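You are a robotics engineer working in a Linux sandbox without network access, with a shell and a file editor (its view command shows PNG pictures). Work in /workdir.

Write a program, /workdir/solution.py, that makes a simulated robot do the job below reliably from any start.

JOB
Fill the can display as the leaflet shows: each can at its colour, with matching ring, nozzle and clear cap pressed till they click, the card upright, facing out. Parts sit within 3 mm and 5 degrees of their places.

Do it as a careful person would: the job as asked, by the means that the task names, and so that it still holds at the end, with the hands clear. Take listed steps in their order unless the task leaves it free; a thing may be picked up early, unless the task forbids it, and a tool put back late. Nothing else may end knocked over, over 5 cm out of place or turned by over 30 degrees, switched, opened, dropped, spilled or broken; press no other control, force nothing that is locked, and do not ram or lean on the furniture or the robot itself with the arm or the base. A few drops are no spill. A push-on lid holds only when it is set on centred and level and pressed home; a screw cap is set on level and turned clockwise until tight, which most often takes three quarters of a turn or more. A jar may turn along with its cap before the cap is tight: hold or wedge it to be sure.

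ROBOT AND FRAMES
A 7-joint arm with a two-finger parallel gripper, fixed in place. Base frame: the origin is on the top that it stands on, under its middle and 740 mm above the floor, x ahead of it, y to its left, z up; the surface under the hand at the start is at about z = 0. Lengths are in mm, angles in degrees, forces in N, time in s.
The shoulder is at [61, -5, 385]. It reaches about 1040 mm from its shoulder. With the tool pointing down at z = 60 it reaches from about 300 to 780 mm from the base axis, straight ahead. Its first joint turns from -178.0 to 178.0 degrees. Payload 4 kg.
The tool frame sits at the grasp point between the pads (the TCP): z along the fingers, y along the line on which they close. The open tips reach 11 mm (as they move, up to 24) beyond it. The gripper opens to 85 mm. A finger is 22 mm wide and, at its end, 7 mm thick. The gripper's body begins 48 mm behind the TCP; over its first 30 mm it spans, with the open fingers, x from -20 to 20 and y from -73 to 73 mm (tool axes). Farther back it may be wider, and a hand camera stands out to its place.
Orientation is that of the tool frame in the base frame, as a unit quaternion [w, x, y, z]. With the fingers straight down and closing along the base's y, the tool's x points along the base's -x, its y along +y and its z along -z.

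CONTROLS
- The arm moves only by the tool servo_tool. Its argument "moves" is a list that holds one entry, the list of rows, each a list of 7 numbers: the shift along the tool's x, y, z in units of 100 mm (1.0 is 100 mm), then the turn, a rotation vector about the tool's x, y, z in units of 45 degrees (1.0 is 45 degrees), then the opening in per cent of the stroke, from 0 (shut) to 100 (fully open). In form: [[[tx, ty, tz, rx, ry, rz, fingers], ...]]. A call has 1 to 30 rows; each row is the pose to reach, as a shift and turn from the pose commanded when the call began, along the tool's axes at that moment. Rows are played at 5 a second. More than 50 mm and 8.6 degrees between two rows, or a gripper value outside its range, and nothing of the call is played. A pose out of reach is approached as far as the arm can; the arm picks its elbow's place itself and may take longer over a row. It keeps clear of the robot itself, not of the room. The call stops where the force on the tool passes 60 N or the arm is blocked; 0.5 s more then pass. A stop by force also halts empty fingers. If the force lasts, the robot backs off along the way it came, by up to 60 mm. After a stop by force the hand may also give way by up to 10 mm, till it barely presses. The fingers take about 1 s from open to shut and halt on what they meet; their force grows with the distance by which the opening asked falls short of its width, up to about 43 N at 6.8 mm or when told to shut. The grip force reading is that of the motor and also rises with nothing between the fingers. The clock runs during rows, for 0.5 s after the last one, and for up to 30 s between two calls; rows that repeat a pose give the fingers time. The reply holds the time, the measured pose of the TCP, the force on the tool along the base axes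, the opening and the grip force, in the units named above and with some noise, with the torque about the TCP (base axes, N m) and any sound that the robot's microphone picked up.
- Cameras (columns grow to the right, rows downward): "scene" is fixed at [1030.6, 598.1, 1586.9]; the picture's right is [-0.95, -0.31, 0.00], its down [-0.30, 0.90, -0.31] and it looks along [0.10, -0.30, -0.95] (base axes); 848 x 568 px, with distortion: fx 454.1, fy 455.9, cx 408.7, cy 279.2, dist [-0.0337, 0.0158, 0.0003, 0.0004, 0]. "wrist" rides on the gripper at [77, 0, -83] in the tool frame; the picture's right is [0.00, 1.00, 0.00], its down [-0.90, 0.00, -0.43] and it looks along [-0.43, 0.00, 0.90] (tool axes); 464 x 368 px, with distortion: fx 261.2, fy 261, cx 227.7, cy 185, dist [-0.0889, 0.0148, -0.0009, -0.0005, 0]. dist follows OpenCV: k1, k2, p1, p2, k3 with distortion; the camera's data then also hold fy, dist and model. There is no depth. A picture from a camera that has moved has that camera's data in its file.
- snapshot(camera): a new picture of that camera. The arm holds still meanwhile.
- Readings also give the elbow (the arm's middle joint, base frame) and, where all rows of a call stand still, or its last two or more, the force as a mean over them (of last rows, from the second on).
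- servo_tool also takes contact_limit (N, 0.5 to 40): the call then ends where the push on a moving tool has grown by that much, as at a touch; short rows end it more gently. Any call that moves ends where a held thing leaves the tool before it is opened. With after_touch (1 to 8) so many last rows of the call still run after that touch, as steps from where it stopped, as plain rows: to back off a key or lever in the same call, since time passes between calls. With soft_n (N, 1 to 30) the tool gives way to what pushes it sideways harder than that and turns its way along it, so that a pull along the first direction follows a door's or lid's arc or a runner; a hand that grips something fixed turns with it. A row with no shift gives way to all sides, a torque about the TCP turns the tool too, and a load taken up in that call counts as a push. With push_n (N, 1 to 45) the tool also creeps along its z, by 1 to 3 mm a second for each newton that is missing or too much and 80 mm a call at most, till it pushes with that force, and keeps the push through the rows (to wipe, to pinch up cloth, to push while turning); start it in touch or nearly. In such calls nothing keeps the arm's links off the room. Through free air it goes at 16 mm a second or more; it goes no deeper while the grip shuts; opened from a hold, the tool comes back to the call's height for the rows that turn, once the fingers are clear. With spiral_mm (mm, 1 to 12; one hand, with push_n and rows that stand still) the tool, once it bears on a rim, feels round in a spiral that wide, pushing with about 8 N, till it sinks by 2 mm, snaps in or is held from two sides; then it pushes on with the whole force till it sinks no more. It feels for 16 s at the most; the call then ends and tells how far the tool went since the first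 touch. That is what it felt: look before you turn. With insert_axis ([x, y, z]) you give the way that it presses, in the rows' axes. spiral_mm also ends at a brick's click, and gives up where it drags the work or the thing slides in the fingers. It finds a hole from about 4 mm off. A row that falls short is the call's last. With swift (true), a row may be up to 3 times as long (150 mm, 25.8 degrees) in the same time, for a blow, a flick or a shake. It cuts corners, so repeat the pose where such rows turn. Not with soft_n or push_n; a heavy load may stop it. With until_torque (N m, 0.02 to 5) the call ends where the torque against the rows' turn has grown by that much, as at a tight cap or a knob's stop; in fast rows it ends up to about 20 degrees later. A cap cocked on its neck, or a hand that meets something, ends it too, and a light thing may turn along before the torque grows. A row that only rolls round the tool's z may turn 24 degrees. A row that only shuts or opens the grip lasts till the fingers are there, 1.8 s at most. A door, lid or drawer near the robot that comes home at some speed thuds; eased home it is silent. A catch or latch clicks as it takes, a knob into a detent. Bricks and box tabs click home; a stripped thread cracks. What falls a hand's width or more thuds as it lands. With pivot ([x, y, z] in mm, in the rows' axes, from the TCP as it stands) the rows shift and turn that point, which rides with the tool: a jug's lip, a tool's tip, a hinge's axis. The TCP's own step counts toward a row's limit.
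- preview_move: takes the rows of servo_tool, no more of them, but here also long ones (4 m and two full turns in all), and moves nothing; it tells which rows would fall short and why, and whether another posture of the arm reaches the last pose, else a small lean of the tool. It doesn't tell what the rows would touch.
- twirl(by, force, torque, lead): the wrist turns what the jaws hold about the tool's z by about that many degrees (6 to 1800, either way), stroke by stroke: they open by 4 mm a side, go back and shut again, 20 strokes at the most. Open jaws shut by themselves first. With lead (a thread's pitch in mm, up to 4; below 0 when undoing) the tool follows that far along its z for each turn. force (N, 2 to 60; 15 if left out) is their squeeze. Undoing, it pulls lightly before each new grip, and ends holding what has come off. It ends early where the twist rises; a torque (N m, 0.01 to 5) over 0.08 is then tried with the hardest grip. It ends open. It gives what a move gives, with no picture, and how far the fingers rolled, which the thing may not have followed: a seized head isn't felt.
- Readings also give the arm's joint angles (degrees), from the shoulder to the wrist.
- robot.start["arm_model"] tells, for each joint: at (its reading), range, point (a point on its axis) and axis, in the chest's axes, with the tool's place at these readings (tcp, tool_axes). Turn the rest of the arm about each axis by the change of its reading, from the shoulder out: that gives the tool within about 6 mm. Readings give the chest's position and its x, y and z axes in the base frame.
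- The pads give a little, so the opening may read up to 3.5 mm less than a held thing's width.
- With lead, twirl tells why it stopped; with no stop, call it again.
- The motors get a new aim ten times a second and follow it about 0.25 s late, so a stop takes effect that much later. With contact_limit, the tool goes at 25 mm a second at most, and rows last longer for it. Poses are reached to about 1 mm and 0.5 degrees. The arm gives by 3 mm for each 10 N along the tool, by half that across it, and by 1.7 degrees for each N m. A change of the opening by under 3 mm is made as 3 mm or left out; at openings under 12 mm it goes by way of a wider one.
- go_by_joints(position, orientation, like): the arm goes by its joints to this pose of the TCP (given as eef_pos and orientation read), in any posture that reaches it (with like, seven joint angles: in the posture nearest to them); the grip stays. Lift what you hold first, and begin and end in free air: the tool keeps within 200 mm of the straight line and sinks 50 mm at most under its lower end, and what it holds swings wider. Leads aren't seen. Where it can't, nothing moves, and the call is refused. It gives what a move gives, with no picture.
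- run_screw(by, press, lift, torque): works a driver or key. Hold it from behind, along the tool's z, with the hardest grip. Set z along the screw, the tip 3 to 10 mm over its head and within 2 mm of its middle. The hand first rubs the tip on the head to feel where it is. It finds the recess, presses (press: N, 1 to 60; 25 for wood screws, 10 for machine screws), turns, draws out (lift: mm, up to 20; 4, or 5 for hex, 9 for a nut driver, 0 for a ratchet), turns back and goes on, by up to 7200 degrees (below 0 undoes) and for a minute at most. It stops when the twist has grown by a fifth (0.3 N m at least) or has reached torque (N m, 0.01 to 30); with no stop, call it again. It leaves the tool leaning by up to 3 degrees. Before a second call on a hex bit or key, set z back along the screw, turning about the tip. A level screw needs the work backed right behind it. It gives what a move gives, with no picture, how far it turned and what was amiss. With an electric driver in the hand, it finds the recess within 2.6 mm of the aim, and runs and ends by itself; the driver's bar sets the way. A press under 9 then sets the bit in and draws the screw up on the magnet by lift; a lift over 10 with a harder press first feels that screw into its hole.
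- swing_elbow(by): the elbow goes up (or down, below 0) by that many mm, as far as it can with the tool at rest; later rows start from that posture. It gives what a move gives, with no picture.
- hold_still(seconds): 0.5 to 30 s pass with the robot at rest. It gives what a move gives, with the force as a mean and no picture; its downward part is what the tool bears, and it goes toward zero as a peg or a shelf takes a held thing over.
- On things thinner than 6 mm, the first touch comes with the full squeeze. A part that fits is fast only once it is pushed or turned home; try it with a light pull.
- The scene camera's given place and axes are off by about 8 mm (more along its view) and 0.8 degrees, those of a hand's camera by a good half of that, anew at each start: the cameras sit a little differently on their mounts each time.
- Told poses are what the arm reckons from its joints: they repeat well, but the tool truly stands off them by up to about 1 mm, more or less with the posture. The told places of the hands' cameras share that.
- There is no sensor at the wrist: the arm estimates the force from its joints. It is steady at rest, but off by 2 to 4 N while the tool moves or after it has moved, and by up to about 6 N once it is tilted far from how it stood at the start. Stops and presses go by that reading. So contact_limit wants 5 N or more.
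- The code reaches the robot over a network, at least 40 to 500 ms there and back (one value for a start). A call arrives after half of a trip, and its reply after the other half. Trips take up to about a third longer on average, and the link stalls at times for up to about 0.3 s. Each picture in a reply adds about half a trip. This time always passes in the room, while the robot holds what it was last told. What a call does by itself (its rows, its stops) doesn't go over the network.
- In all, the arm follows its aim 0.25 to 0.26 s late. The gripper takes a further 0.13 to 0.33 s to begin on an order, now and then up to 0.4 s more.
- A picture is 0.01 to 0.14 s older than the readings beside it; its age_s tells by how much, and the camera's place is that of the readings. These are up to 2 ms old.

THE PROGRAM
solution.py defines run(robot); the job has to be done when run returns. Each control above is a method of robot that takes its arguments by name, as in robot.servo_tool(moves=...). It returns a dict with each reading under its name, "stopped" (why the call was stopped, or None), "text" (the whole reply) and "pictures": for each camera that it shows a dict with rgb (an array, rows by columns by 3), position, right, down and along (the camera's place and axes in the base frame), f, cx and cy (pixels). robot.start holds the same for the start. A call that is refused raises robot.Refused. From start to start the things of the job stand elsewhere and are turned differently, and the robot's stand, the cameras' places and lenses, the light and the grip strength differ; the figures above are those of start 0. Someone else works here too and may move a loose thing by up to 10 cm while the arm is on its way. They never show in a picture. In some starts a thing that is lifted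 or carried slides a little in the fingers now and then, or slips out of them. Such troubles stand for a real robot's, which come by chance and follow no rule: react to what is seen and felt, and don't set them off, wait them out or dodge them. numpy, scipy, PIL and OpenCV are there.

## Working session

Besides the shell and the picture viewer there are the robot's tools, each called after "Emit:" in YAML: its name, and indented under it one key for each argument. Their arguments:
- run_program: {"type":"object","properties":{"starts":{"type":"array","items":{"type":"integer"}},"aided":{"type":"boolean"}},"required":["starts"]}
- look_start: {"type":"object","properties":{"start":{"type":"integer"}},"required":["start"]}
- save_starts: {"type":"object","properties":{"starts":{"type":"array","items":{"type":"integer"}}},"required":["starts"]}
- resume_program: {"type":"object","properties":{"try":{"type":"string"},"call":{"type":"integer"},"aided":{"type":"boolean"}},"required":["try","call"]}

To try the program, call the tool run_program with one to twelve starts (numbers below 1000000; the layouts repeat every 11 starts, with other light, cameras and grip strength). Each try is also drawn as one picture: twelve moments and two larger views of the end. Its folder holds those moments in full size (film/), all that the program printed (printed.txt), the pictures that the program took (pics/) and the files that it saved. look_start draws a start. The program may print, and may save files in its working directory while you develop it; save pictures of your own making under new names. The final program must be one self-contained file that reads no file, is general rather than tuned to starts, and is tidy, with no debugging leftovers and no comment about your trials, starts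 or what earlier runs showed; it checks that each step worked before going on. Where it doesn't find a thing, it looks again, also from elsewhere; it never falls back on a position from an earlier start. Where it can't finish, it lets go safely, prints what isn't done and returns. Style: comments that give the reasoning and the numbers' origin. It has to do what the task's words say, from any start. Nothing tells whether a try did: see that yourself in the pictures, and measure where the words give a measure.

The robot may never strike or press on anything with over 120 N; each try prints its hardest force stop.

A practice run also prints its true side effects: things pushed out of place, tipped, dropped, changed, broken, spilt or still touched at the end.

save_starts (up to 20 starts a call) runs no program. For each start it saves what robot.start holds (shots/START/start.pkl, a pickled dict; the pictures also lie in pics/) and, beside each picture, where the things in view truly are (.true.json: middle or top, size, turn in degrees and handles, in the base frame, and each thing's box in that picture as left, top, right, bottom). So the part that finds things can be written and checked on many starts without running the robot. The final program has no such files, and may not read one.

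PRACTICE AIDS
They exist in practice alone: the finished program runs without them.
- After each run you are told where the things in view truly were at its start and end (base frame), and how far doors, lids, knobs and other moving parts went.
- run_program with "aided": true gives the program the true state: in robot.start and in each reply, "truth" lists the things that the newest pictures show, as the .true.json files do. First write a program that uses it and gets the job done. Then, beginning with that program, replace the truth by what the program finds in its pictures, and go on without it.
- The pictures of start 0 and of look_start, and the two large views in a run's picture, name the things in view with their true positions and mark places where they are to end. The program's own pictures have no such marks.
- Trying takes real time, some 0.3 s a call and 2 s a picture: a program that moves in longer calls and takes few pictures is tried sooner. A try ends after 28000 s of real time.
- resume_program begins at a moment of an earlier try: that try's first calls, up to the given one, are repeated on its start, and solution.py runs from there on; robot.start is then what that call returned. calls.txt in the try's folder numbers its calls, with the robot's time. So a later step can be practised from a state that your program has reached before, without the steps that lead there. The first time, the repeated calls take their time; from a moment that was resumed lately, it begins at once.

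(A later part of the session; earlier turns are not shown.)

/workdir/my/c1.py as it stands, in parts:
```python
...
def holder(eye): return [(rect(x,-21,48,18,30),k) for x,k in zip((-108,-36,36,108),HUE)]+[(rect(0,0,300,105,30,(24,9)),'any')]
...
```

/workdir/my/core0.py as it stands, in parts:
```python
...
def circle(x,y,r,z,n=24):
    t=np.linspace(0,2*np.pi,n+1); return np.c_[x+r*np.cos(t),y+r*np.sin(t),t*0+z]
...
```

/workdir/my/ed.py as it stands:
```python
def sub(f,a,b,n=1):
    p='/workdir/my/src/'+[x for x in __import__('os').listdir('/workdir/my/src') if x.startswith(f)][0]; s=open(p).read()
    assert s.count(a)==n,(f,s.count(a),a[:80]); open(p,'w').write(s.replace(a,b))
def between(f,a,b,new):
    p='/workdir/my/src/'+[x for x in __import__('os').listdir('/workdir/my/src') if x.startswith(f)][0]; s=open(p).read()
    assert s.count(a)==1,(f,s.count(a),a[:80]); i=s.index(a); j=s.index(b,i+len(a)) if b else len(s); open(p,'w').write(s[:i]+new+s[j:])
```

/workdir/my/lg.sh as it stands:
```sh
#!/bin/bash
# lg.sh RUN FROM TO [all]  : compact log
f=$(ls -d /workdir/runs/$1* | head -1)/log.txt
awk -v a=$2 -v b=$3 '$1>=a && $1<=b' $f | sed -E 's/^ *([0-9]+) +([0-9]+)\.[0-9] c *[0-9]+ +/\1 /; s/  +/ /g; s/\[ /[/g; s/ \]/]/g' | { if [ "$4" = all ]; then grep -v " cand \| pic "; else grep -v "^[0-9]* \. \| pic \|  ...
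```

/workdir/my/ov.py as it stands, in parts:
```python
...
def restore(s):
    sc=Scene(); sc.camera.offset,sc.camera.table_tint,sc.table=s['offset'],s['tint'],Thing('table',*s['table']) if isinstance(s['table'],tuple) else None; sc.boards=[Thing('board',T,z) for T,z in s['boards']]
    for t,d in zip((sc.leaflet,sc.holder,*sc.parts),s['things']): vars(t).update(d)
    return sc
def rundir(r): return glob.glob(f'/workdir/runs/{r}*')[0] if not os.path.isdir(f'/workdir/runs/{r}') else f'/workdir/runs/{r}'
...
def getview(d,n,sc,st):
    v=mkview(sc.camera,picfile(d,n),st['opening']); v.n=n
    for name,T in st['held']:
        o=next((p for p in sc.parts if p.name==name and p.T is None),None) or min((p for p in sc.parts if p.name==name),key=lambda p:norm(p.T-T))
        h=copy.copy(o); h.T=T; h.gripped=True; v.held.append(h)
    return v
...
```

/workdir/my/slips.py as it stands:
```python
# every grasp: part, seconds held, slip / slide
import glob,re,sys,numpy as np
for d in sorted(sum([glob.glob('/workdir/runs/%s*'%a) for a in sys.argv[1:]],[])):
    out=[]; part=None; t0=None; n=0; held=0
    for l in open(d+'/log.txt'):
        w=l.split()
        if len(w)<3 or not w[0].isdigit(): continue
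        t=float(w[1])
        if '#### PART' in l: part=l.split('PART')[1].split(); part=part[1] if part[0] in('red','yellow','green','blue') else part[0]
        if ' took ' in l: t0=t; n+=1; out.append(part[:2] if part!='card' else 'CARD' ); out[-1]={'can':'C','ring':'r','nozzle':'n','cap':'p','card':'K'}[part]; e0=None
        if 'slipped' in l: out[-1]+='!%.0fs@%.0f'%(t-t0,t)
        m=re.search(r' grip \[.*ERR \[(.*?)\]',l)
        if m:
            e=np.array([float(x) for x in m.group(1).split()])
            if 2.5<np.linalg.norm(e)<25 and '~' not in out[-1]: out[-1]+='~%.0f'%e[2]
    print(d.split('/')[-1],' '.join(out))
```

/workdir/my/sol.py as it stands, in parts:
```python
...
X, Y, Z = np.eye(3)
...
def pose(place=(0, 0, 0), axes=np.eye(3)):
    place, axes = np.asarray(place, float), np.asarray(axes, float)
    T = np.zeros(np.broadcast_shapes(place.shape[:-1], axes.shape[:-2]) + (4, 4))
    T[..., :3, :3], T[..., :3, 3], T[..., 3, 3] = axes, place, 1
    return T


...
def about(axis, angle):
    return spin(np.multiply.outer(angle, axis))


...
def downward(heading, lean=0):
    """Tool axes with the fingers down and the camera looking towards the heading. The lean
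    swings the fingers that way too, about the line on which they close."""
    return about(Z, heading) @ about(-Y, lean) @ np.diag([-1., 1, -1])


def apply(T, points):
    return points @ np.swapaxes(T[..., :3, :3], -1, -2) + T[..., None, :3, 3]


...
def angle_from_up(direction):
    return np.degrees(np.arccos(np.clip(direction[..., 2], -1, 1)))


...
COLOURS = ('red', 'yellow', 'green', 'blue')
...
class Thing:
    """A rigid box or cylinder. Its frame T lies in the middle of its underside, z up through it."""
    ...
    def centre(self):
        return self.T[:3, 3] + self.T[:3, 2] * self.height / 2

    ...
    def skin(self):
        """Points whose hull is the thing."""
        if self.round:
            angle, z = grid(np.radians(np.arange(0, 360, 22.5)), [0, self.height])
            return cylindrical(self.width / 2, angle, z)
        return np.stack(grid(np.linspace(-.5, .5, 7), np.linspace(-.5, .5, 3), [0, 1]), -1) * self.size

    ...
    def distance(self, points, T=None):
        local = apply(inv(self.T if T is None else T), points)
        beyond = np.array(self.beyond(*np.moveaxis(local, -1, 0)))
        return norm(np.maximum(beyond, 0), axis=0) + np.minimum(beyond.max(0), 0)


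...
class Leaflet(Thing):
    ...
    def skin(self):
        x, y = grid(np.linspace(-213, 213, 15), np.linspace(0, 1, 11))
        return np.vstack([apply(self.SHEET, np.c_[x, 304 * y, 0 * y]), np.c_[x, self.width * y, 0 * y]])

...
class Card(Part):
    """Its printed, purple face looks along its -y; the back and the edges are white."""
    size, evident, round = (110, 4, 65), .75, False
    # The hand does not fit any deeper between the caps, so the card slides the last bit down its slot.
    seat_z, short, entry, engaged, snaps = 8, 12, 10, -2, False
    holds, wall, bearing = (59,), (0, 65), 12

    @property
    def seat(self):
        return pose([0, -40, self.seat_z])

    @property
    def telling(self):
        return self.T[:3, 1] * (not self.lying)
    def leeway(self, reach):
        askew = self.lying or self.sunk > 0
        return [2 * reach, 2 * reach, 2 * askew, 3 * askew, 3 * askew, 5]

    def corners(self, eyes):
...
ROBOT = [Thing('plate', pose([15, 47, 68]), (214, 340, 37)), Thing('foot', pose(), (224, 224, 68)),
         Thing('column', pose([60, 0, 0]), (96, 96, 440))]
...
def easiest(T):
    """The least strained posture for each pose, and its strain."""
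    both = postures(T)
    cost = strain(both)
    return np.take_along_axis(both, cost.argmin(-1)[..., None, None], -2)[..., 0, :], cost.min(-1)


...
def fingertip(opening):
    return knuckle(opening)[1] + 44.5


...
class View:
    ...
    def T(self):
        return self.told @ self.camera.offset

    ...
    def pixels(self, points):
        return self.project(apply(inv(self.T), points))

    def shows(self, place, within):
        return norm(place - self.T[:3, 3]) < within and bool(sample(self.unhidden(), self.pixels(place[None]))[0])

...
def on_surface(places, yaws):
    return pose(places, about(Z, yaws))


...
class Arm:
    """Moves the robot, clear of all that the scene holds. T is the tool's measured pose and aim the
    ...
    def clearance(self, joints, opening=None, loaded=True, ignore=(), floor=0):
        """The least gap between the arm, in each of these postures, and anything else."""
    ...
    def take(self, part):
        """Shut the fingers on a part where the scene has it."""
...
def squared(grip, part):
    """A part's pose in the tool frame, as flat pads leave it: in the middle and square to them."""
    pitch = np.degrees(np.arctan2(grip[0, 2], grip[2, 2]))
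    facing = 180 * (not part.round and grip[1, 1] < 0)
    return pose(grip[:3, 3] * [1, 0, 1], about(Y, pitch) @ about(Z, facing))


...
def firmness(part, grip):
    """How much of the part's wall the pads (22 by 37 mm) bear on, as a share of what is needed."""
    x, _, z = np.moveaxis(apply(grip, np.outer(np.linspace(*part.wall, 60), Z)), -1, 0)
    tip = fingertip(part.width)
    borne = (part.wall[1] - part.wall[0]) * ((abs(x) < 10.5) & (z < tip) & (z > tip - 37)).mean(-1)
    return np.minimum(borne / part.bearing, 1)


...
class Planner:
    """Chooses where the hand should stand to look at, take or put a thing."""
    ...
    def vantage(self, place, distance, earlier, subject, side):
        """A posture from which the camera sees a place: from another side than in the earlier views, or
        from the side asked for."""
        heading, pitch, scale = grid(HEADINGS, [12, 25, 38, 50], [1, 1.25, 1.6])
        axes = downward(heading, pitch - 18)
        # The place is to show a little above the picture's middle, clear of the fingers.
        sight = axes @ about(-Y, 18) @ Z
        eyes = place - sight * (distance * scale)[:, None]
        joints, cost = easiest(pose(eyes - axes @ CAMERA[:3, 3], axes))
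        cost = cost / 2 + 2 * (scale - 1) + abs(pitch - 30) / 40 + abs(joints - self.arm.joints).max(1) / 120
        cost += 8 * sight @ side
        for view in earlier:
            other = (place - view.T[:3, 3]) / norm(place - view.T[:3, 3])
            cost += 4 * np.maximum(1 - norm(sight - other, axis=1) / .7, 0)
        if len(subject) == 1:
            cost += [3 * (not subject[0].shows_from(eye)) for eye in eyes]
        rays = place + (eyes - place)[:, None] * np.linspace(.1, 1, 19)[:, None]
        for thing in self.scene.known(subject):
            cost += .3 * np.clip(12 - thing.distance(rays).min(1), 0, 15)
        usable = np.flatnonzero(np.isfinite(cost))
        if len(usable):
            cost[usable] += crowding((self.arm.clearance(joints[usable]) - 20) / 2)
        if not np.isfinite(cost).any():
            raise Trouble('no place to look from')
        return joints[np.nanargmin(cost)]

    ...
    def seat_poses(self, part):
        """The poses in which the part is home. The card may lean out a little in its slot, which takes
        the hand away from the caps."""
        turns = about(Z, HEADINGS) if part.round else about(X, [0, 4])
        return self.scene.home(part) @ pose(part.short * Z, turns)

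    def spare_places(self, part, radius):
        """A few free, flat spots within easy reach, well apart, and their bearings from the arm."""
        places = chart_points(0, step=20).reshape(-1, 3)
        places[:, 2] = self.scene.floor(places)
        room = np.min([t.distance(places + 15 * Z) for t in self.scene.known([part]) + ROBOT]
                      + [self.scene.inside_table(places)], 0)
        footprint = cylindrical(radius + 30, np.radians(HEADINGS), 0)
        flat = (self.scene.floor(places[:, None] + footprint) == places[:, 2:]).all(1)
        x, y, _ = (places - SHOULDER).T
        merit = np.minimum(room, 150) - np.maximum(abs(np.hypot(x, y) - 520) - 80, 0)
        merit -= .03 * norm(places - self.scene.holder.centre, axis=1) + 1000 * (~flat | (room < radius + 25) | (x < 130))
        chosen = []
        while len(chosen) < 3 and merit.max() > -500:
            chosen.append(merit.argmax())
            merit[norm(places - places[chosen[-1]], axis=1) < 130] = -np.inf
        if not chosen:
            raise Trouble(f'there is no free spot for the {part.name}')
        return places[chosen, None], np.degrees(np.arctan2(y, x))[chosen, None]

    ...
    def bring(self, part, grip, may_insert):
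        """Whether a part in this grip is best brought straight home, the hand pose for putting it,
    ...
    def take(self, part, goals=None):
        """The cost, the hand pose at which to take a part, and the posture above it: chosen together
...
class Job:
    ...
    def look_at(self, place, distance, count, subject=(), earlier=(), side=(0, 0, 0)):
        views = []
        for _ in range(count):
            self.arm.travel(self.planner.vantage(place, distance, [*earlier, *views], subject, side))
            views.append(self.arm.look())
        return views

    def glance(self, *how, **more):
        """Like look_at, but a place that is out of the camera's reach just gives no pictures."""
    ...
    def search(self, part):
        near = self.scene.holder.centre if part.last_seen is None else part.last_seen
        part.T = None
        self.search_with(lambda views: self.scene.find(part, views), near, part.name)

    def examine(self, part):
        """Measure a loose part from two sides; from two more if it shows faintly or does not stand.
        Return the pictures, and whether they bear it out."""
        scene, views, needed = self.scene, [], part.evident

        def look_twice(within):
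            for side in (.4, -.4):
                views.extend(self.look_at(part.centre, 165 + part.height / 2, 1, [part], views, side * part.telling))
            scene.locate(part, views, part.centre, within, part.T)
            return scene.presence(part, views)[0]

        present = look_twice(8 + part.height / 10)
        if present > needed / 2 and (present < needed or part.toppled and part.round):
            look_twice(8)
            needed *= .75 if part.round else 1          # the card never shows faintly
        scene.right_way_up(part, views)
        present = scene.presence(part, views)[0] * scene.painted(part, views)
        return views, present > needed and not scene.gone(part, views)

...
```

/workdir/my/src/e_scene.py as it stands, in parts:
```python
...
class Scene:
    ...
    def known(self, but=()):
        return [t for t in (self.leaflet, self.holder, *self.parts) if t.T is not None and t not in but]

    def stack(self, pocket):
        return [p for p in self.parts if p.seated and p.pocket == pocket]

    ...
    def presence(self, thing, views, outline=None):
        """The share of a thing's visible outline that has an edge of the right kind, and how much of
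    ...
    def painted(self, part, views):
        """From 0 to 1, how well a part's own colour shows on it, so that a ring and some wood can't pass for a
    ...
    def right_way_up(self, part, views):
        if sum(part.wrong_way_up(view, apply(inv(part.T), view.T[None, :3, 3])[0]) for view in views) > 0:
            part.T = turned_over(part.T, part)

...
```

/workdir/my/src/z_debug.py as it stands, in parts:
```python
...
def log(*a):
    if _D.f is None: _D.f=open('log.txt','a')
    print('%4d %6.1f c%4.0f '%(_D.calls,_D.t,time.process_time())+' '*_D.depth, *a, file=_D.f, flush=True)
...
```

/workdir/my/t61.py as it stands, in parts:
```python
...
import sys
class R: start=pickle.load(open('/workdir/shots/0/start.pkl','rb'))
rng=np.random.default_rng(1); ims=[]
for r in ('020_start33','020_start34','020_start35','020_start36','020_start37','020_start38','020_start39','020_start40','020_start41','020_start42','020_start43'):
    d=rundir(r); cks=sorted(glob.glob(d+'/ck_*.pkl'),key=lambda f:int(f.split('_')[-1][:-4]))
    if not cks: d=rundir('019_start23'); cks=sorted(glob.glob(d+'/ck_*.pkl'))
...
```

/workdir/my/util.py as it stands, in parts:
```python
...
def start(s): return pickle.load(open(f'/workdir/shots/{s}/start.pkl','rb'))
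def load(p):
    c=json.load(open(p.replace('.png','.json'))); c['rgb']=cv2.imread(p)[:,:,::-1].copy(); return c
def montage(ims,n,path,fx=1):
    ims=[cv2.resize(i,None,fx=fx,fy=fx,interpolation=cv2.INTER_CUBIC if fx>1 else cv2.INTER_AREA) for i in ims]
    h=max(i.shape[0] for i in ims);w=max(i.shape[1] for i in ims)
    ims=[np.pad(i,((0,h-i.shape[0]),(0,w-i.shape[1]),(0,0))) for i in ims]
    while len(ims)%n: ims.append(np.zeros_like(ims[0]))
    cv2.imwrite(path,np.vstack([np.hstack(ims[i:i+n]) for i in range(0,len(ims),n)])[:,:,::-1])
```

```bash
cd /workdir/my; for r in $(ls -d ../runs/01[5-9]_* ../runs/020_*); do grep -H "card slipped" $r/log.txt 2>/dev/null | head -1 | while read l; do n=$(echo "$l" | sed -E 's/.*log.txt: *([0-9]+).*/\1/'); echo == $r; W=130 ./lg.sh $(basename $r) $((n-9)) $n all; done; done
```

```text
== ../runs/018_start12
639 . go_by [322. 407.8 128.3] F [-0.2 -1.7 -1.1] op 4.1 g 26.7 q [58 40 1 129 1 -20 -1] 
640 grip [-23.2 0. 68.8] pitch 149.8 card [330.3 419.8 90.] t0 y-123 ERR [0.3 0.8 -0.] tilt 0/0 dyaw0.2
640 > set_down card
641 . servo 4 [322.1 407.5 83.] F [-0.2 -1.6 -1.] op 4.1 g 25.5 q 
642 . servo 7 T [322.7 408.6 71.] F [-1.4 -2.1 1.3] op 4.1 g 25.8 q stopped in row 6: the force on the tool changed by as much as 
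642 > regrip_card 0.0
643 . servo 2 [322.7 408.6 70.9] F [-1.1 -1.7 0.7] op 13.9 g 0.1 q 
644 . servo 7 [331.3 421.5 79.3] F [-0.8 -1.1 0.] op 13.9 g 0.2 q 
646 . servo 3 [330.9 420.3 79.3] F [-1.2 -1. -0.2] op 13.9 g 0.1 q 
647 . servo 2 [330.9 420.3 79.2] F [-1.1 -0.9 -0.1] op 4.1 g 26.2 q 
647 took [-1.1 -0. 79.2] pitch 179.9
648 . servo 4 [330.1 420.7 139.5] F [-0.4 -1.4 -0.8] op 0.0 g 23.9 q stopped in row 4: the held thing left the tool; the commanded
648 !! TROUBLE the card slipped out of the fingers
648 > pick card
== ../runs/020_start26
583 . servo 2 [837.3 2.2 144.] F [-0.5 -1.5 0.] op 20.1 g 0.0 q 
584 . go_by [849.1 -10.8 125.7] F [-0.9 -0.8 -0.7] op 20.1 g 0.0 q [5 77 -1 25 18 66 124] 
585 place card [851.7 -13.1 40.5] t0 y134 ERR [0.7 -0.1 -0.5] tilt 0/0 dyaw0.2 pres 0.97 1.00
586 . servo 3 [849.2 -10.9 126.1] F [-0.5 -1. -0.8] op 20.1 g 0.1 q 
587 . servo 15 T [849.4 -11.3 76.] F [-0.5 -0.9 -0.3] op 20.1 g 0.1 q 
588 place card [851.6 -13.1 40.5] t0 y134 ERR [0.6 -0.1 -0.5] tilt 0/0 dyaw0.3 pres 0.89 1.00
589 . servo 3 [849.4 -11.2 76.2] F [-0.6 -0.9 -0.3] op 20.1 g 0.0 q 
590 . servo 2 [849.4 -11.2 76.1] F [-0.6 -0.9 -0.3] op 4.0 g 30.3 q 
590 took [20.7 0. 64.9] pitch -159.9
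591 . servo 4 [849.2 -10.7 136.5] F [0. -1.2 -0.3] op 4.0 g 29.9 q 
591 > deliver card True
591 bring False [372. 342.1 76.1] lean20 head-132 q [48. 54. 0. 79. 0. 67. 0.]
592 . go_by [390.4 341.5 129.5] F [-0.9 -0.8 -0.4] op 0.0 g 27.3 q [46 55 0 76 2 69 3] the held thing left the tool; the commanded
592 !! TROUBLE the card slipped out of the fingers
592 > pick card
== ../runs/020_start35
915 place card [898.2 -74. 40.5] t0 y131 ERR [0.2 -1. -0.5] tilt 0/0 dyaw0.2 pres 0.94 1.00
916 . servo 3 [888.9 -63. 128.7] F [-0.5 -1.2 1.2] op 20.0 g 0.0 q 
917 . servo 15 T [889. -63.7 79.2] F [0.8 0.2 2.5] op 20.0 g 0.0 q 
918 place card [898.5 -74.3 40.5] t0 y131 ERR [0.5 -1.3 -0.5] tilt 0/0 dyaw0.0 pres 0.55 1.00
919 . servo 3 [889. -63.7 79.2] F [0.9 0.3 2.4] op 20.0 g 0.0 q 
920 . servo 2 [889. -63.7 79.2] F [1.1 0.3 2.2] op 4.1 g 24.3 q 
920 took [23.5 0. 68.7] pitch -149.8
921 . servo 4 [889.1 -63.7 139.4] F [-1.3 0.2 1.] op 4.1 g 24.1 q 
921 > deliver card True
921 bring False [482. 267.6 79.2] lean30 head-148 q [32. 66. 0. 54. 0. 90. 0.]
922 . go_by [697.5 140.3 373.4] F [0.1 -1.5 -0.7] op 4.1 g 24.3 q [18 43 0 50 13 78 60] 
923 . go_by [355.3 187.9 494.8] F [2.5 0.8 -2.1] op 4.1 g 24.0 q [31 5 -1 85 0 90 0] 
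924 . go_by [453.7 249.7 347.9] F [0.2 -0.6 -0.6] op 0.0 g 21.8 q [32 35 -1 70 0 90 0] the held thing left the tool; the commanded
924 !! TROUBLE the card slipped out of the fingers
924 > pick card
== ../runs/020_start36
558 . servo 2 [731.7 15.1 137.1] F [-0.3 1.7 -0.3] op 19.9 g 0.1 q 
559 . go_by [730.6 13.7 186.7] F [0.4 2.7 -1.1] op 19.9 g 0.0 q [-7 47 1 87 -47 27 -103] 
560 . go_by [767.2 36.5 133.7] F [2.2 3.1 1.9] op 19.9 g 0.1 q [3 73 2 30 -2 78 -49] 
561 place card [767.4 34.8 40.5] t0 y133 ERR [-0.6 -1.2 -0.5] tilt 0/0 dyaw0.0 pres 0.99 1.00
562 . servo 3 [767.2 34.3 133.4] F [1.6 1.1 1.9] op 19.9 g 0.1 q 
563 . servo 15 T [767.4 34.6 84.7] F [-0.1 1.2 -1.7] op 19.9 g 0.1 q 
564 place card [767.1 35.4 40.5] t0 y133 ERR [-0.9 -0.6 -0.5] tilt 0/0 dyaw0.0 pres 0.99 1.00
565 . servo 3 [766.9 35.8 85.] F [-0.4 1.7 -2.] op 19.9 g 0.2 q 
566 . servo 2 [766.9 35.8 84.9] F [-0.4 1.9 -1.9] op 4.0 g 28.8 q 
566 took [0.3 0. 76.9] pitch 179.9
567 . servo 4 [767.6 35.1 145.5] F [-1.1 0.6 -0.9] op 0.0 g 26.6 q stopped in row 4: the held thing left the tool; the commanded p
567 !! TROUBLE the card slipped out of the fingers
567 > pick card
```

```bash
cd /workdir/my; python slips.py 016 017 018 019 020
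```

```text
016_start0 C C C C r r r r n
016_start1 C
016_start5 C
016_start7 C C
017_start0 n n n n p p p p K
018_start12 C!2s@162 C!1s@210 C C C C r r r r n n n n p p p p K K!2s@1127
018_start16 
018_start18 C C C C r r r r n n~1
018_start20 C C!2s@262 C!1s@307 C C C!1s@482 C C r r r r n n n n p p p p K K~-0 K~-0 K~0
019_start16 
019_start22 
019_start23 
019_start24 
019_start25 
019_start26 
019_start27 
019_start28 
019_start29 
019_start30 
019_start31 
019_start32 
020_start26 C C C C r r r r n n n n p p p p K!8s@1041
020_start33 C C C
020_start34 
020_start35 C!3s@197 C!2s@235 C~8 C C C C C r r r r n n n n p p p p K!12s@1460
020_start36 C C C C r r r r n n n n p p p p!5s@888 p K!2s@970 K
020_start37 C C C C r r r r n n n n p p p p K K
020_start38 C C C C r r r r n n n
020_start39 C C C
020_start40 C~0 C C C r r r r n n n n
020_start41 C C C C r r r r n n n n p p p p K K
020_start42 C!1s@221 C C C C C~2 r r r r n n n n p p p~-2 p K K~-0
020_start43 C!2s@178 C C C
```

```bash
cd /workdir/my; cat > t63.py <<'EOF'
import glob,re,sys,numpy as np
for d in sorted(sum([glob.glob('/workdir/runs/%s*'%a) for a in sys.argv[1:]],[])):
    g0=None
    for l in open(d+'/log.txt'):
        if '#### PART' in l: part=l.split('PART')[1].strip()
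        m=re.search(r' took \[(.*?)\]',l)
        if m: g0=np.array([float(x) for x in m.group(1).split()]); shown=0
        m=re.search(r' grip \[(.*?)\].*ERR \[(.*?)\]',l)
        if m:
            g=np.array([float(x) for x in m.group(1).split()]); e=np.array([float(x) for x in m.group(2).split()])
            if (np.linalg.norm(g-g0)>2.5 or 2.5<np.linalg.norm(e)<25) and shown<2: shown+=1; print(d[-11:],l.split()[0],part,'moved',(g-g0).round(1),'err',e)
EOF
python t63.py 016 017 018 020
```

```text
/016_start0 312 nozzle red moved [-7.7 -0.  -9.8] err [ -85.7 -233.   140.5]
/016_start0 328 nozzle red moved [ -7.7  -0.  -19. ] err [ -79.  -228.6  140.2]
018_start18 355 nozzle yellow moved [0. 0. 0.] err [-1.3  1.9  1.3]
018_start18 357 nozzle yellow moved [0. 0. 0.] err [-2.2  1.2  0.6]
018_start20 153 blue can blue moved [0.  0.  4.7] err [ -0.2   0.1 -34.7]
018_start20 155 blue can blue moved [0.  0.  4.7] err [0.6 0.8 0.3]
018_start20 185 yellow can yellow moved [ 1.2  0.  -3.2] err [  1.9   1.7 -31.5]
018_start20 717 card None moved [0. 0. 0.] err [-2.1  2.  -0.1]
018_start20 727 card None moved [0. 0. 0.] err [ 5.3 -4.7 -0.4]
018_start20 740 card None moved [0. 0. 0.] err [5.6 3.5 0.3]
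018_start20 742 card None moved [0. 0. 0.] err [ 5.9  4.1 -0.1]
020_start35 175 green can green moved [ 8.4 -0.   2.4] err [  1.4  -0.8 -27.1]
020_start35 180 green can green moved [ 8.4 -0.   2.4] err [ 1.7 -1.2  8.2]
020_start35 474 yellow can yellow moved [-3.1  0.  -0.2] err [ -0.5   2.2 -31.7]
020_start40 65 green can green moved [0. 0. 0.] err [-1.6 -1.9  0.4]
020_start42 202 red can red moved [ 1.4  0.  -2.4] err [ -0.5   0.  -32.8]
020_start42 204 red can red moved [ 1.4  0.  -2.4] err [0.4 0.9 2.3]
020_start42 555 cap green moved [0. 0. 0.] err [ 2.9  0.6 -2.1]
020_start42 557 cap green moved [0. 0. 0.] err [ 4.9  2.  -4. ]
020_start42 631 card None moved [0. 0. 0.] err [ 3.5  2.  -0.1]
020_start42 633 card None moved [0. 0. 0.] err [ 3.4  2.  -0.2]
```

```bash
cd /workdir/my; cat > e28.py <<'EOF'
from ed import *
sub('g_','''        """A posture from which the camera sees a place: from another side than in the earlier views, or
        from the side asked for."""
''','''        """A posture from which the camera sees a place, or several at once: from another side than in the
        earlier views, or from the side asked for."""
        places = np.reshape(place, (-1, 1, 1, 3))
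        place = places.mean((0, 1, 2))
''')
sub('g_','''        rays = place + (eyes - place)[:, None] * np.linspace(.1, 1, 19)[:, None]
        for thing in self.scene.known(subject):
            cost += .3 * np.clip(12 - thing.distance(rays).min(1), 0, 15)
''','''        rays = places + (eyes[:, None] - places) * np.linspace(.1, 1, 19)[:, None]
        for thing in self.scene.known(subject):
            cost += .3 * np.clip(12 - thing.distance(rays).min((0, 2)), 0, 15)
''')
sub('h_','''            for side in (.4, -.4):
                views.extend(self.look_at(part.centre, 165 + part.height / 2, 1, [part], views, side * part.telling))
''','''            places = part.centre + np.outer([-1, 0, 1], part.T[:3, 0]) * (part.size[0] - part.width) / 3
            for side in (.4, -.4):
                views.extend(self.glance(places, 165 + part.height / 2, 1, [part], views, side * part.telling))
            if not views:
                return 0
''')
sub('h_','''        scene.right_way_up(part, views)
        present = scene.presence(part, views)[0] * scene.painted(part, views)
''','''        scene.right_way_up(part, views)
        present = scene.presence(part, views)[0] * scene.painted(part, views)
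''')
sub('b_','''        askew = self.lying or self.sunk > 0
        return [2 * reach, 2 * reach, 2 * askew, 3 * askew, 3 * askew, 5]
''','''        return [2 * reach, 2 * reach, 2, 3, 3, 5]
''')
sub('b_','holds, wall, bearing = (59,), (0, 65), 12','holds, wall, bearing = (59, 45), (0, 65), 26')
sub('g_','''        merit -= .03 * norm(places - self.scene.holder.centre, axis=1) + 1000 * (~flat | (room < radius + 25) | (x < 130))
''','''        # The card has only a scant grip for the rest of its way, so that should be short.
        merit -= (.03 if part.round else .6) * norm(places - apply(self.scene.holder.T, -130 * Y[None]), axis=1)
        merit -= 2000 * (~flat | (room < radius + 25) | (x < 130))
''')
sub('g_','merit.max() > -500:','merit.max() > -1000:')
EOF
python e28.py; python build.py debug; grep -n "def find\b\|def find(" -A3 src/e_scene.py | head; cat > t64.py <<'EOF'
# card: plan of take / set-down per layout, with picture
from ov import *
class R: start=pickle.load(open('/workdir/shots/0/start.pkl','rb'))
ims=[]
for r in ('020_start33','020_start35','020_start36','020_start37','020_start38','020_start39','020_start40','020_start41','020_start42','020_start43'):
    d=rundir(r); cks=sorted(glob.glob(d+'/ck_*.pkl'),key=lambda f:int(f.split('_')[-1][:-4]))
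    sc=restore(pickle.load(open(cks[0],'rb'))); c=sc.card
    for p,pk in zip(sc.parts[:16],COLOURS*4): p.pocket=pk; p.T=sc.holder.T@p.seat; p.seated=True
    arm=Arm(R,sc); arm.unknown_below=0; pl=Planner(arm)
    im=np.full((480,340,3),255,np.uint8); P=lambda p:np.int32(np.stack([(p[...,0]+200)/3.6,(900-p[...,1])/3.6],-1))
    for t in [sc.table,*sc.boards,sc.holder,sc.leaflet,*ROBOT,c]: cv2.polylines(im,[cv2.convexHull(P(apply(t.T,t.skin())))],True,(0,0,0) if t is not sc.holder else (200,0,0),1)
    cv2.circle(im,P(apply(sc.holder.T,np.array([[0,-52,0]]))[0]),3,(200,0,0),-1)
    t=time.time(); cost,tool,_=pl.take(c); g=squared(inv(tool)@c.T,c); T0=c.T; c.T=None
    home,tl,_=pl.bring(c,g,True); G=tl@g
    for p in pl.spare_places(c,55)[0][:,0]: cv2.circle(im,P(p),3,(0,160,255),1)
    cv2.polylines(im,[cv2.convexHull(P(apply(G,c.skin())))],True,(255,0,255),2)
    print(r,'cost %.1f'%cost,'lean %.0f'%angle_from_up(-tool[:3,2]),'depth %.0f'%(26*firmness(c,g)),home,'%.1fs'%(time.time()-t),end=' | ')
    # can it be taken beside the holder?
    for nm,S in (('front',pose([0,-55,0])),('back',pose([0,55,0])),('endL',pose([-152.5,-30,0],about(Z,90))),('endR',pose([152.5,-30,0],about(Z,90)))):
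        c.T=sc.holder.T@S; print(nm,'%.1f'%pl.take(c)[0],end=' ')
    print()
    cv2.putText(im,r[-2:],(5,20),0,.7,(0,0,0),2); ims.append(im)
montage(ims,5,'a.png')
EOF
python t64.py
```

```text
346:    def find(self, part, views):
347-        """Search the views for a part, and for its lost twins; tell whether it was found."""
348-        # The sign that gives each away, the height at which it lies, its size, and how near it is to the part.
349-        signs = {Can: [(part.colour, 35, 12, 24)], Ring: [(part.colour, 14, 12, 10)], Nozzle: [('white', 18, 4, 6)],
020_start33 cost 4.3 lean 0 depth 22 True 0.4s | front 7.3 back inf endL 6.8 endR 6.0 
020_start35 cost 8.9 lean 40 depth 26 False 0.8s | front 7.2 back inf endL 6.1 endR inf 
020_start36 cost 4.1 lean 0 depth 22 True 0.5s | front 7.3 back inf endL 6.4 endR 6.2 
020_start37 cost 7.8 lean 20 depth 26 False 1.3s | front 7.3 back inf endL 6.4 endR 6.0 
020_start38 cost 8.1 lean 30 depth 24 False 0.9s | front 7.1 back inf endL 6.0 endR 6.0 
020_start39 cost 4.5 lean 0 depth 22 True 0.4s | front 7.3 back inf endL 6.4 endR 6.9 
020_start40 cost 4.5 lean 0 depth 22 True 0.4s | front 7.2 back inf endL 6.9 endR 6.1 
020_start41 cost 8.0 lean 20 depth 26 False 1.2s | front 7.4 back inf endL 6.2 endR 6.1 
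020_start42 cost 7.4 lean 20 depth 26 False 1.2s | front 7.1 back inf endL 6.4 endR 6.7 
020_start43 cost 4.3 lean 0 depth 22 True 0.5s | front 7.3 back inf endL 6.4 endR 7.1 
```

View /workdir/my/a.png

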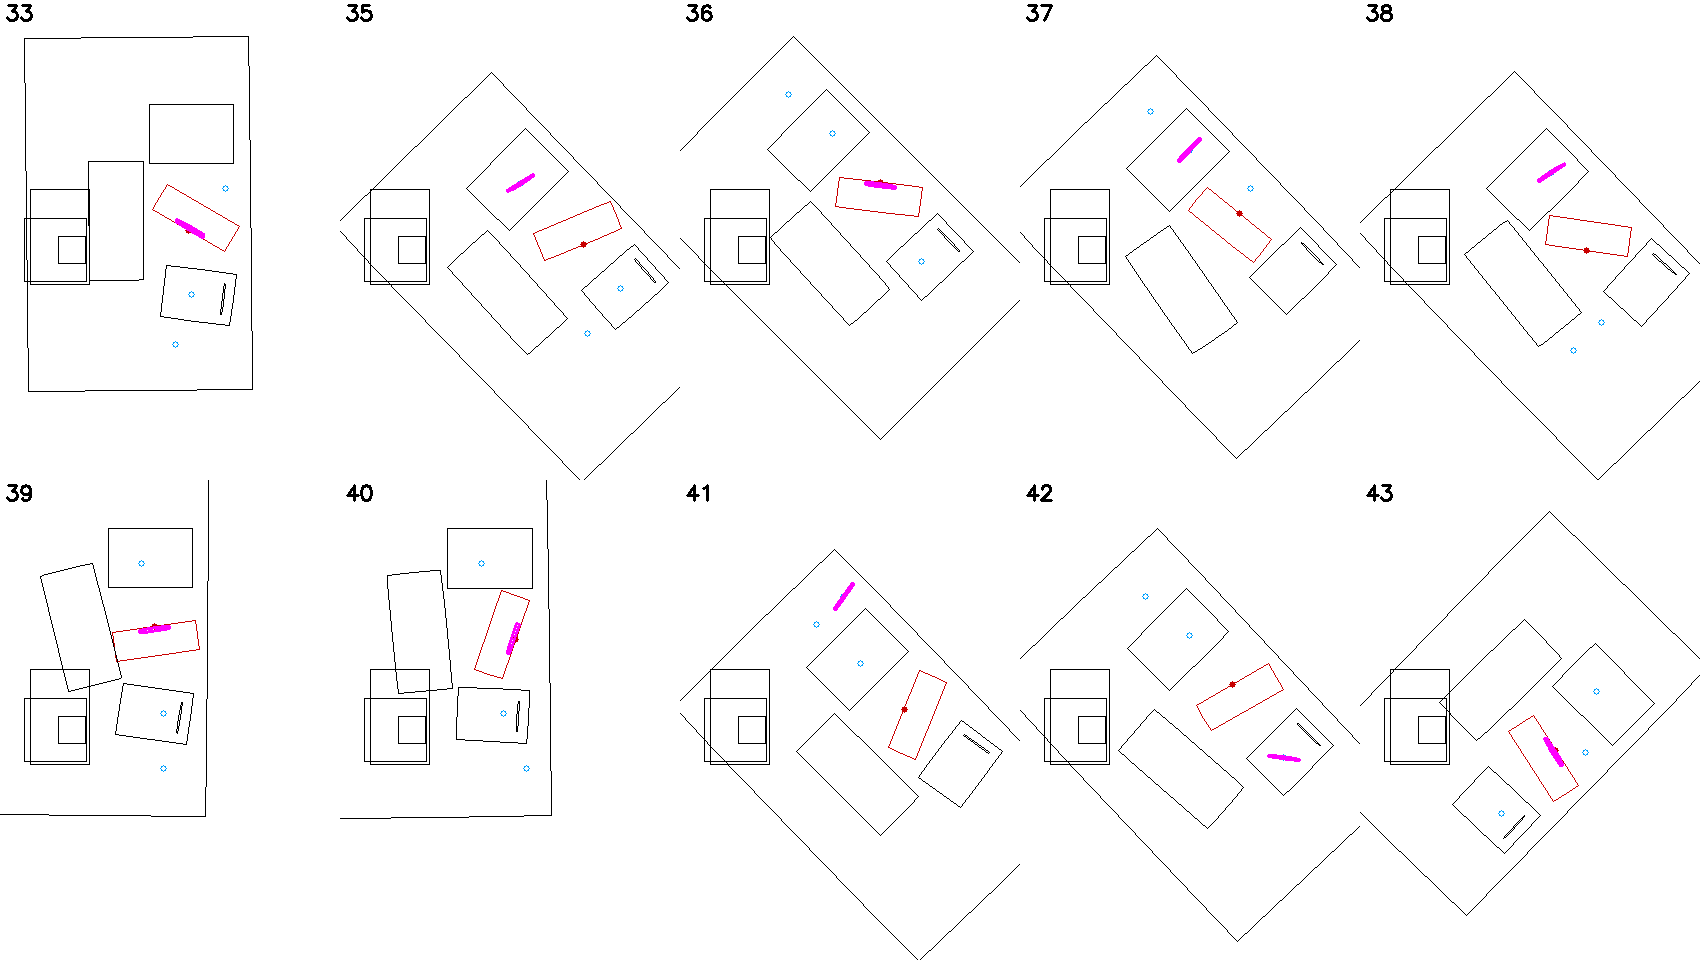

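```bash
cd /workdir/my; cat > t65.py <<'EOF'
from ov import *
class R: start=pickle.load(open('/workdir/shots/0/start.pkl','rb'))
d=rundir('020_start36'); sc=restore(pickle.load(open(sorted(glob.glob(d+'/ck_*.pkl'),key=lambda f:int(f.split('_')[-1][:-4]))[0],'rb'))); c=sc.card
for p,pk in zip(sc.parts[:16],COLOURS*4): p.pocket=pk; p.T=sc.holder.T@p.seat; p.seated=True
arm=Arm(R,sc); arm.unknown_below=0; pl=Planner(arm); c.T=None
for depth in (10,14,18,22,26):
    out=[]
    for P in pl.seat_poses(c):
        for h in (0,180):
            tool=P@pose((65+fingertip(4)-depth)*Z,downward(h)); q=easiest(tool[None])[0]
            out.append('%.1f/%.1f'%(arm.clearance(q,4,False)[0],arm.clearance(q,16,False)[0]))
    print(depth,out)
ims=[]
for r,ns in (('034',None),('020_start26',None),('020_start35',None)):
    d=rundir(r); S=pickle.load(open(d+'/states.pkl','rb'))
    T=on_surface([898,-73,8],131) if r!='020_start26' else on_surface([851,-13,8],134)
    t=Thing('s',T,(40,30,15)); best=[]
    for n,st in S.items():
        if st['table'] is None or n<(925 if r!='020_start26' else 593): continue
        sc=restore(st)
        try: v=getview(d,n,sc,st)
        except Exception: continue
        if v.shows(t.centre,420): best.append((norm(v.T[:3,3]-t.centre),n,v))
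    for _,n,v in sorted(best,key=lambda b:b[0])[:3]:
        px=v.pixels(t.centre[None])[0]; k=7; M=np.float32([[k,0,230-k*px[0]],[0,k,230-k*px[1]]])
        im=cv2.warpAffine(v.rgb,M,(460,460),flags=cv2.INTER_CUBIC)
        for p in v.pixels(apply(T,t.skin())): cv2.circle(im,np.int32(M@[*p,1]),1,(255,0,255),-1)
        ims.append(im)
montage(ims,3,'a.png')
EOF
python t65.py
```

```text
10 ['2.8/1.8', '2.8/1.8', '7.8/6.2', '7.8/6.2']
14 ['1.1/1.1', '1.1/1.1', '5.7/5.5', '5.7/5.5']
18 ['0.8/0.0', '0.8/0.0', '4.6/3.7', '4.6/3.7']
22 ['0.2/0.0', '0.2/0.0', '3.9/3.0', '3.9/3.0']
26 ['-0.6/-0.4', '-0.6/-0.4', '2.0/2.7', '2.0/2.7']
```

View /workdir/my/a.png

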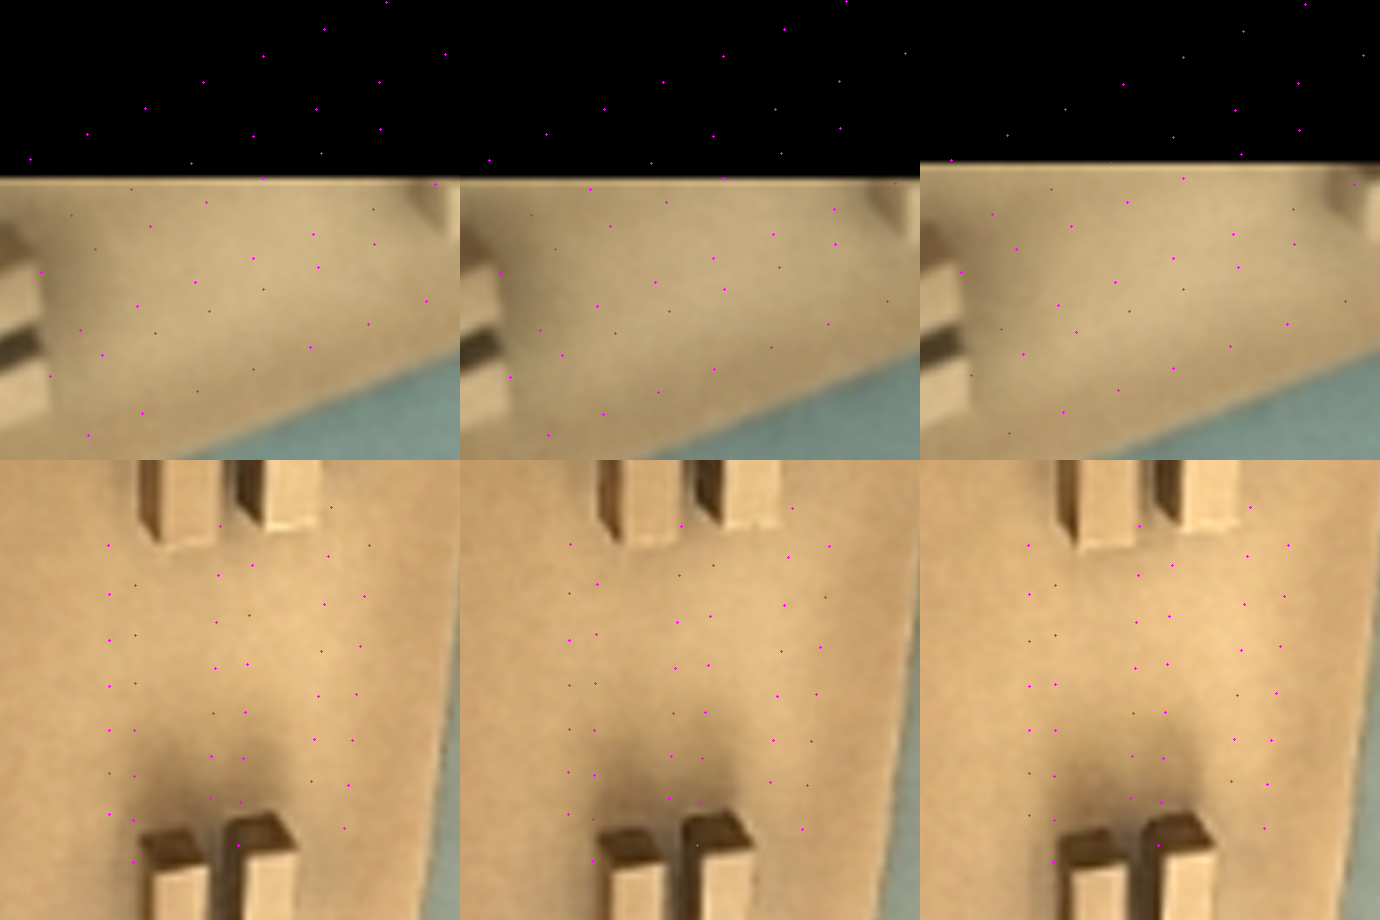

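```bash
cd /workdir/my; cat > t66.py <<'EOF'
from ov import *
class R: start=pickle.load(open('/workdir/shots/0/start.pkl','rb'))
d=rundir('020_start36'); sc=restore(pickle.load(open(sorted(glob.glob(d+'/ck_*.pkl'),key=lambda f:int(f.split('_')[-1][:-4]))[0],'rb'))); c=sc.card
for p,pk in zip(sc.parts[:16],COLOURS*4): p.pocket=pk; p.T=sc.holder.T@p.seat; p.seated=True
arm=Arm(R,sc); arm.unknown_below=0; pl=Planner(arm); c.T=None
for lean in (4,5,6):
  P=sc.home(c)@pose(12*Z,about(X,lean))
  for depth in (10,14,16,18,22):
    out=[]
    for al,lift,tip,op in ((-2.5,22,4,4),(-2.5,9.5,4,4),(1,9.5,4,4),(.7,3,4,4),(0,0,0,4),(0,-7,0,4),(0,-7,0,16),(0,0,0,16)):
            tool=P@pose([al,0,lift],about(Y,tip))@pose((65+fingertip(4)-depth)*Z,downward(0)); q=easiest(tool[None])[0]
            out.append('%.1f'%(arm.clearance(q,op,False)[0]))
    print(lean,depth,out)
EOF
python t66.py; ./lg.sh 020_start41 600 700 all | cut -c1-150 | head -60
```

```text
4 10 ['13.4', '7.0', '5.1', '2.1', '7.8', '4.7', '4.0', '6.2']
4 14 ['11.6', '5.2', '3.0', '1.1', '5.7', '4.4', '3.0', '5.5']
4 16 ['11.0', '4.6', '2.3', '-0.5', '5.0', '3.3', '2.9', '4.5']
4 18 ['10.3', '4.4', '2.0', '-1.9', '4.6', '2.3', '2.9', '3.7']
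4 22 ['7.8', '1.9', '-0.0', '-3.0', '3.9', '1.4', '1.3', '3.0']
5 10 ['15.3', '8.8', '7.0', '4.0', '9.3', '6.1', '5.3', '7.6']
5 14 ['13.5', '6.9', '4.9', '2.6', '7.1', '5.6', '4.2', '6.9']
5 16 ['12.9', '6.4', '4.2', '1.1', '6.4', '4.5', '4.0', '5.8']
5 18 ['12.0', '6.0', '3.8', '-0.2', '5.8', '3.5', '3.9', '4.9']
5 22 ['9.5', '3.5', '1.5', '-1.5', '5.1', '2.3', '2.3', '4.0']
6 10 ['17.3', '10.6', '8.8', '5.9', '10.8', '7.5', '6.8', '9.1']
6 14 ['15.5', '8.8', '6.8', '4.2', '8.7', '6.8', '5.4', '8.3']
6 16 ['14.8', '8.2', '6.1', '2.8', '7.8', '5.8', '5.2', '7.2']
6 18 ['13.8', '7.8', '5.7', '1.6', '7.3', '4.7', '5.0', '6.3']
6 22 ['11.3', '5.1', '3.2', '0.1', '6.4', '3.3', '3.4', '5.2']
600 . servo 2 [631.1 -52.6 144.9] F [-1.8 -0.4 1.2] op 58.0 g 0.0 q 
601 . servo 4 [630.9 -52.8 194.6] F [-0.7 0. 0.6] op 58.0 g 0.0 q 
602 display True holder [656. 53.1 15.] t0 y-112 ERR [1. -1.9 -0.] tilt 0/0 dyaw-0.4 pres 1.00 0.14 ['blue can [631.5 -50.6 70.5] t0 y-112 ERR [0.5 1.
602 #### PART card None
602 > pick card
603 . servo 2 [631. -53. 194.6] F [-0.7 0.1 0.6] op 85.3 g 0.1 q 
603 > inspect card
604 . go_by [631.3 -55.1 244.9] F [-0.5 -0.2 0.2] op 85.3 g 0.0 q [-6 44 -1 72 0 64 28] 
605 . go_by [853. -37.1 143.9] F [-1. -0.9 1.9] op 85.3 g 0.1 q [3 77 -2 22 19 68 127] 
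607 . go_by [837.9 -81.3 186.9] F [0.2 -1.7 1.5] op 85.3 g 0.0 q [-16 68 1 39 -33 61 -105] 
608 . go_by [838.6 -80.9 137.5] F [-1.3 -1.8 1.6] op 85.3 g 0.0 q [-17 72 0 40 -34 57 -102] 
609 = card [866.5 -50.7 40.5] t0 y144 ERR [-0.5 -0.7 -0.5] tilt 0/0 dyaw-0.3 pres [0.87, 0.92]
609 take c7.5 [861.6 -47.1 83.8] lean20 head-36 q [1. 76. 0. 25. 14. 63. 138.]
610 . servo 2 [838.4 -80.5 137.3] F [-1.3 -1.4 2.3] op 20.4 g 0.0 q 
611 . go_by [861. -47.3 184.3] F [-2.2 0.5 0.2] op 20.4 g 0.1 q [1 73 -2 22 15 69 139] 
612 . go_by [861.7 -46.8 134.6] F [-2. -0.9 1.3] op 20.4 g 0.1 q [1 76 -2 25 15 63 137] 
613 place card [867.2 -50.9 40.5] t0 y144 ERR [0.2 -0.9 -0.5] tilt 0/0 dyaw-0.1 pres 0.97 1.00
614 . servo 3 [862.2 -47.3 135.2] F [-0.8 0.1 1.6] op 20.4 g 0.0 q 
615 . servo 15 T [862.1 -47.2 83.6] F [-1.6 0. 1.9] op 20.4 g 0.1 q 
616 place card [867.5 -51.1 40.5] t0 y144 ERR [0.5 -1.1 -0.5] tilt 0/0 dyaw-0.2 pres 0.88 1.00
617 . servo 3 [862.2 -47.3 83.7] F [-1.8 0. 1.9] op 20.4 g 0.2 q 
618 . servo 2 [862.2 -47.2 83.6] F [-1.7 0.1 1.9] op 4.0 g 34.8 q 
618 took [19.7 -0. 73.3] pitch -160.0
619 . servo 4 [862.5 -47.7 144.1] F [-1. -0.8 2.] op 4.0 g 34.8 q 
619 > deliver card True
619 bring False [394.2 -405.1 75.6] lean20 head-230 q [-50. 61. 0. 62. 0. 77. 0.]
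620 . go_by [647.6 -305.7 379.8] F [0.3 -0.7 1.3] op 4.0 g 35.1 q [-24 40 0 55 7 71 70] 
621 . go_by [327.3 -323.2 502.6] F [-0.9 -1.3 1.5] op 4.0 g 35.0 q [-47 5 4 85 0 78 0] 
622 . go_by [384.2 -394. 341.5] F [-0.3 -0.2 0.6] op 4.0 g 34.8 q [-50 33 2 73 -1 78 1] 
623 . go_by [394. -405.4 130.4] F [-0.6 -0.6 1.5] op 4.0 g 34.8 q [-50 60 1 62 -1 77 1] 
624 grip [19.7 -0. 73.3] pitch -160.0 card [390. -400.4 86.8] t0 y-50 ERR [-0. 0.6 -0.2] tilt 0/0 dyaw-0.5
624 > set_down card
625 . servo 4 [394.1 -404.9 88.1] F [-0.4 -0.1 1.1] op 4.0 g 34.8 q 
626 . servo 7 T [394.5 -405.7 75.4] F [-0.4 1.1 2.9] op 4.0 g 35.1 q stopped in row 6: the force on the tool changed by as much as was asked; the comm
626 > regrip_card 0.0
627 . servo 2 [394.5 -405.7 75.4] F [-0.4 1. 2.7] op 14.1 g 0.1 q 
628 . servo 5 [390.9 -401.3 79.6] F [-1. -2. 1.] op 14.1 g 0.2 q 
630 . servo 3 [391.6 -401.9 79.6] F [-1. -1.9 1.4] op 14.1 g 0.0 q 
631 . servo 2 [391.5 -401.8 79.5] F [-1. -1.9 1.4] op 4.0 g 35.2 q 
631 took [-0.2 0. 79.5] pitch -179.9
632 . servo 4 [391.5 -401.9 139.7] F [-0.8 -0.8 1.] op 4.0 g 35.1 q 
632 bring True [613.8 70.1 99.3] lean4 head68 q [8. 47. 0. 85. 3. 44. -123.]
633 . go_by [430.6 -438.3 590.1] F [-2.3 -1.1 1.6] op 4.0 g 34.8 q [-49 5 2 85 -2 44 2] 
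634 . go_by [613.6 70.2 274.3] F [-1.2 0.4 1.1] op 4.0 g 35.0 q [9 37 1 78 2 61 -121] 
635 . go_by [613.4 69.9 154.7] F [-0.8 -0.7 1.5] op 4.0 g 34.8 q [9 47 2 86 1 44 -121] 
636 grip [-0.2 0. 79.5] pitch -179.9 card [616.9 68.7 107.3] t4 y-112 ERR [-0.1 -1.3 -0.7] tilt 4/4 dyaw-0.5
636 display True holder [655. 54.3 15.] t0 y-112 ERR [-0. -0.7 -0.] tilt 0/0 dyaw-0.3 pres 1.00 0.47 []
636 > insert card
637 . servo 4 [612.6 71.5 121.5] F [0. -0.6 0.9] op 4.0 g 34.7 q 
638 grip [-0.2 0. 79.5] pitch -179.9 card [615.6 70.1 74.4] t4 y-112 ERR [-0.4 -0.9 -0.6] tilt 4/4 dyaw-0.5
638 display True holder [654.6 54. 15.] t0 y-112 ERR [-0.4 -1. -0.] tilt 0/0 dyaw-0.1 pres 1.00 0.47 []
639 . servo 3 [611.7 70.9 121.7] F [-0.2 -0.9 1.3] op 4.0 g 34.5 q 
640 . servo 10 T [612.8 70.6 92.9] F [0.6 0.2 -0.] op 4.0 g 34.7 q 
640 > leave card True
641 . servo 2 [612.5 70.8 92.8] F [0.1 0.4 0.2] op 16.0 g 0.1 q 
642 . servo 4 [612.3 70.7 142.9] F [-0.8 -1.5 2.1] op 16.0 g 0.0 q 
643 display True holder [654.8 53.5 15.] t0 y-112 ERR [-0.2 -1.5 -0.] tilt 0/0 dyaw-0.3 pres 1.00 0.66 ['card [617.8 68.7 40.5] t0 y-112 ERR [-0.2 -1.
643 > card_is_home
644 . go_by [612.4 69.9 193.7] F [-0.7 1.4 0.6] op 16.0 g 0.0 q [10 43 2 84 1 49 -121] 
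645 . go_by [631.1 91.4 594.5] F [-0.7 -0.7 1.5] op 16.0 g 0.0 q [10 5 1 85 0 43 -121] 
```

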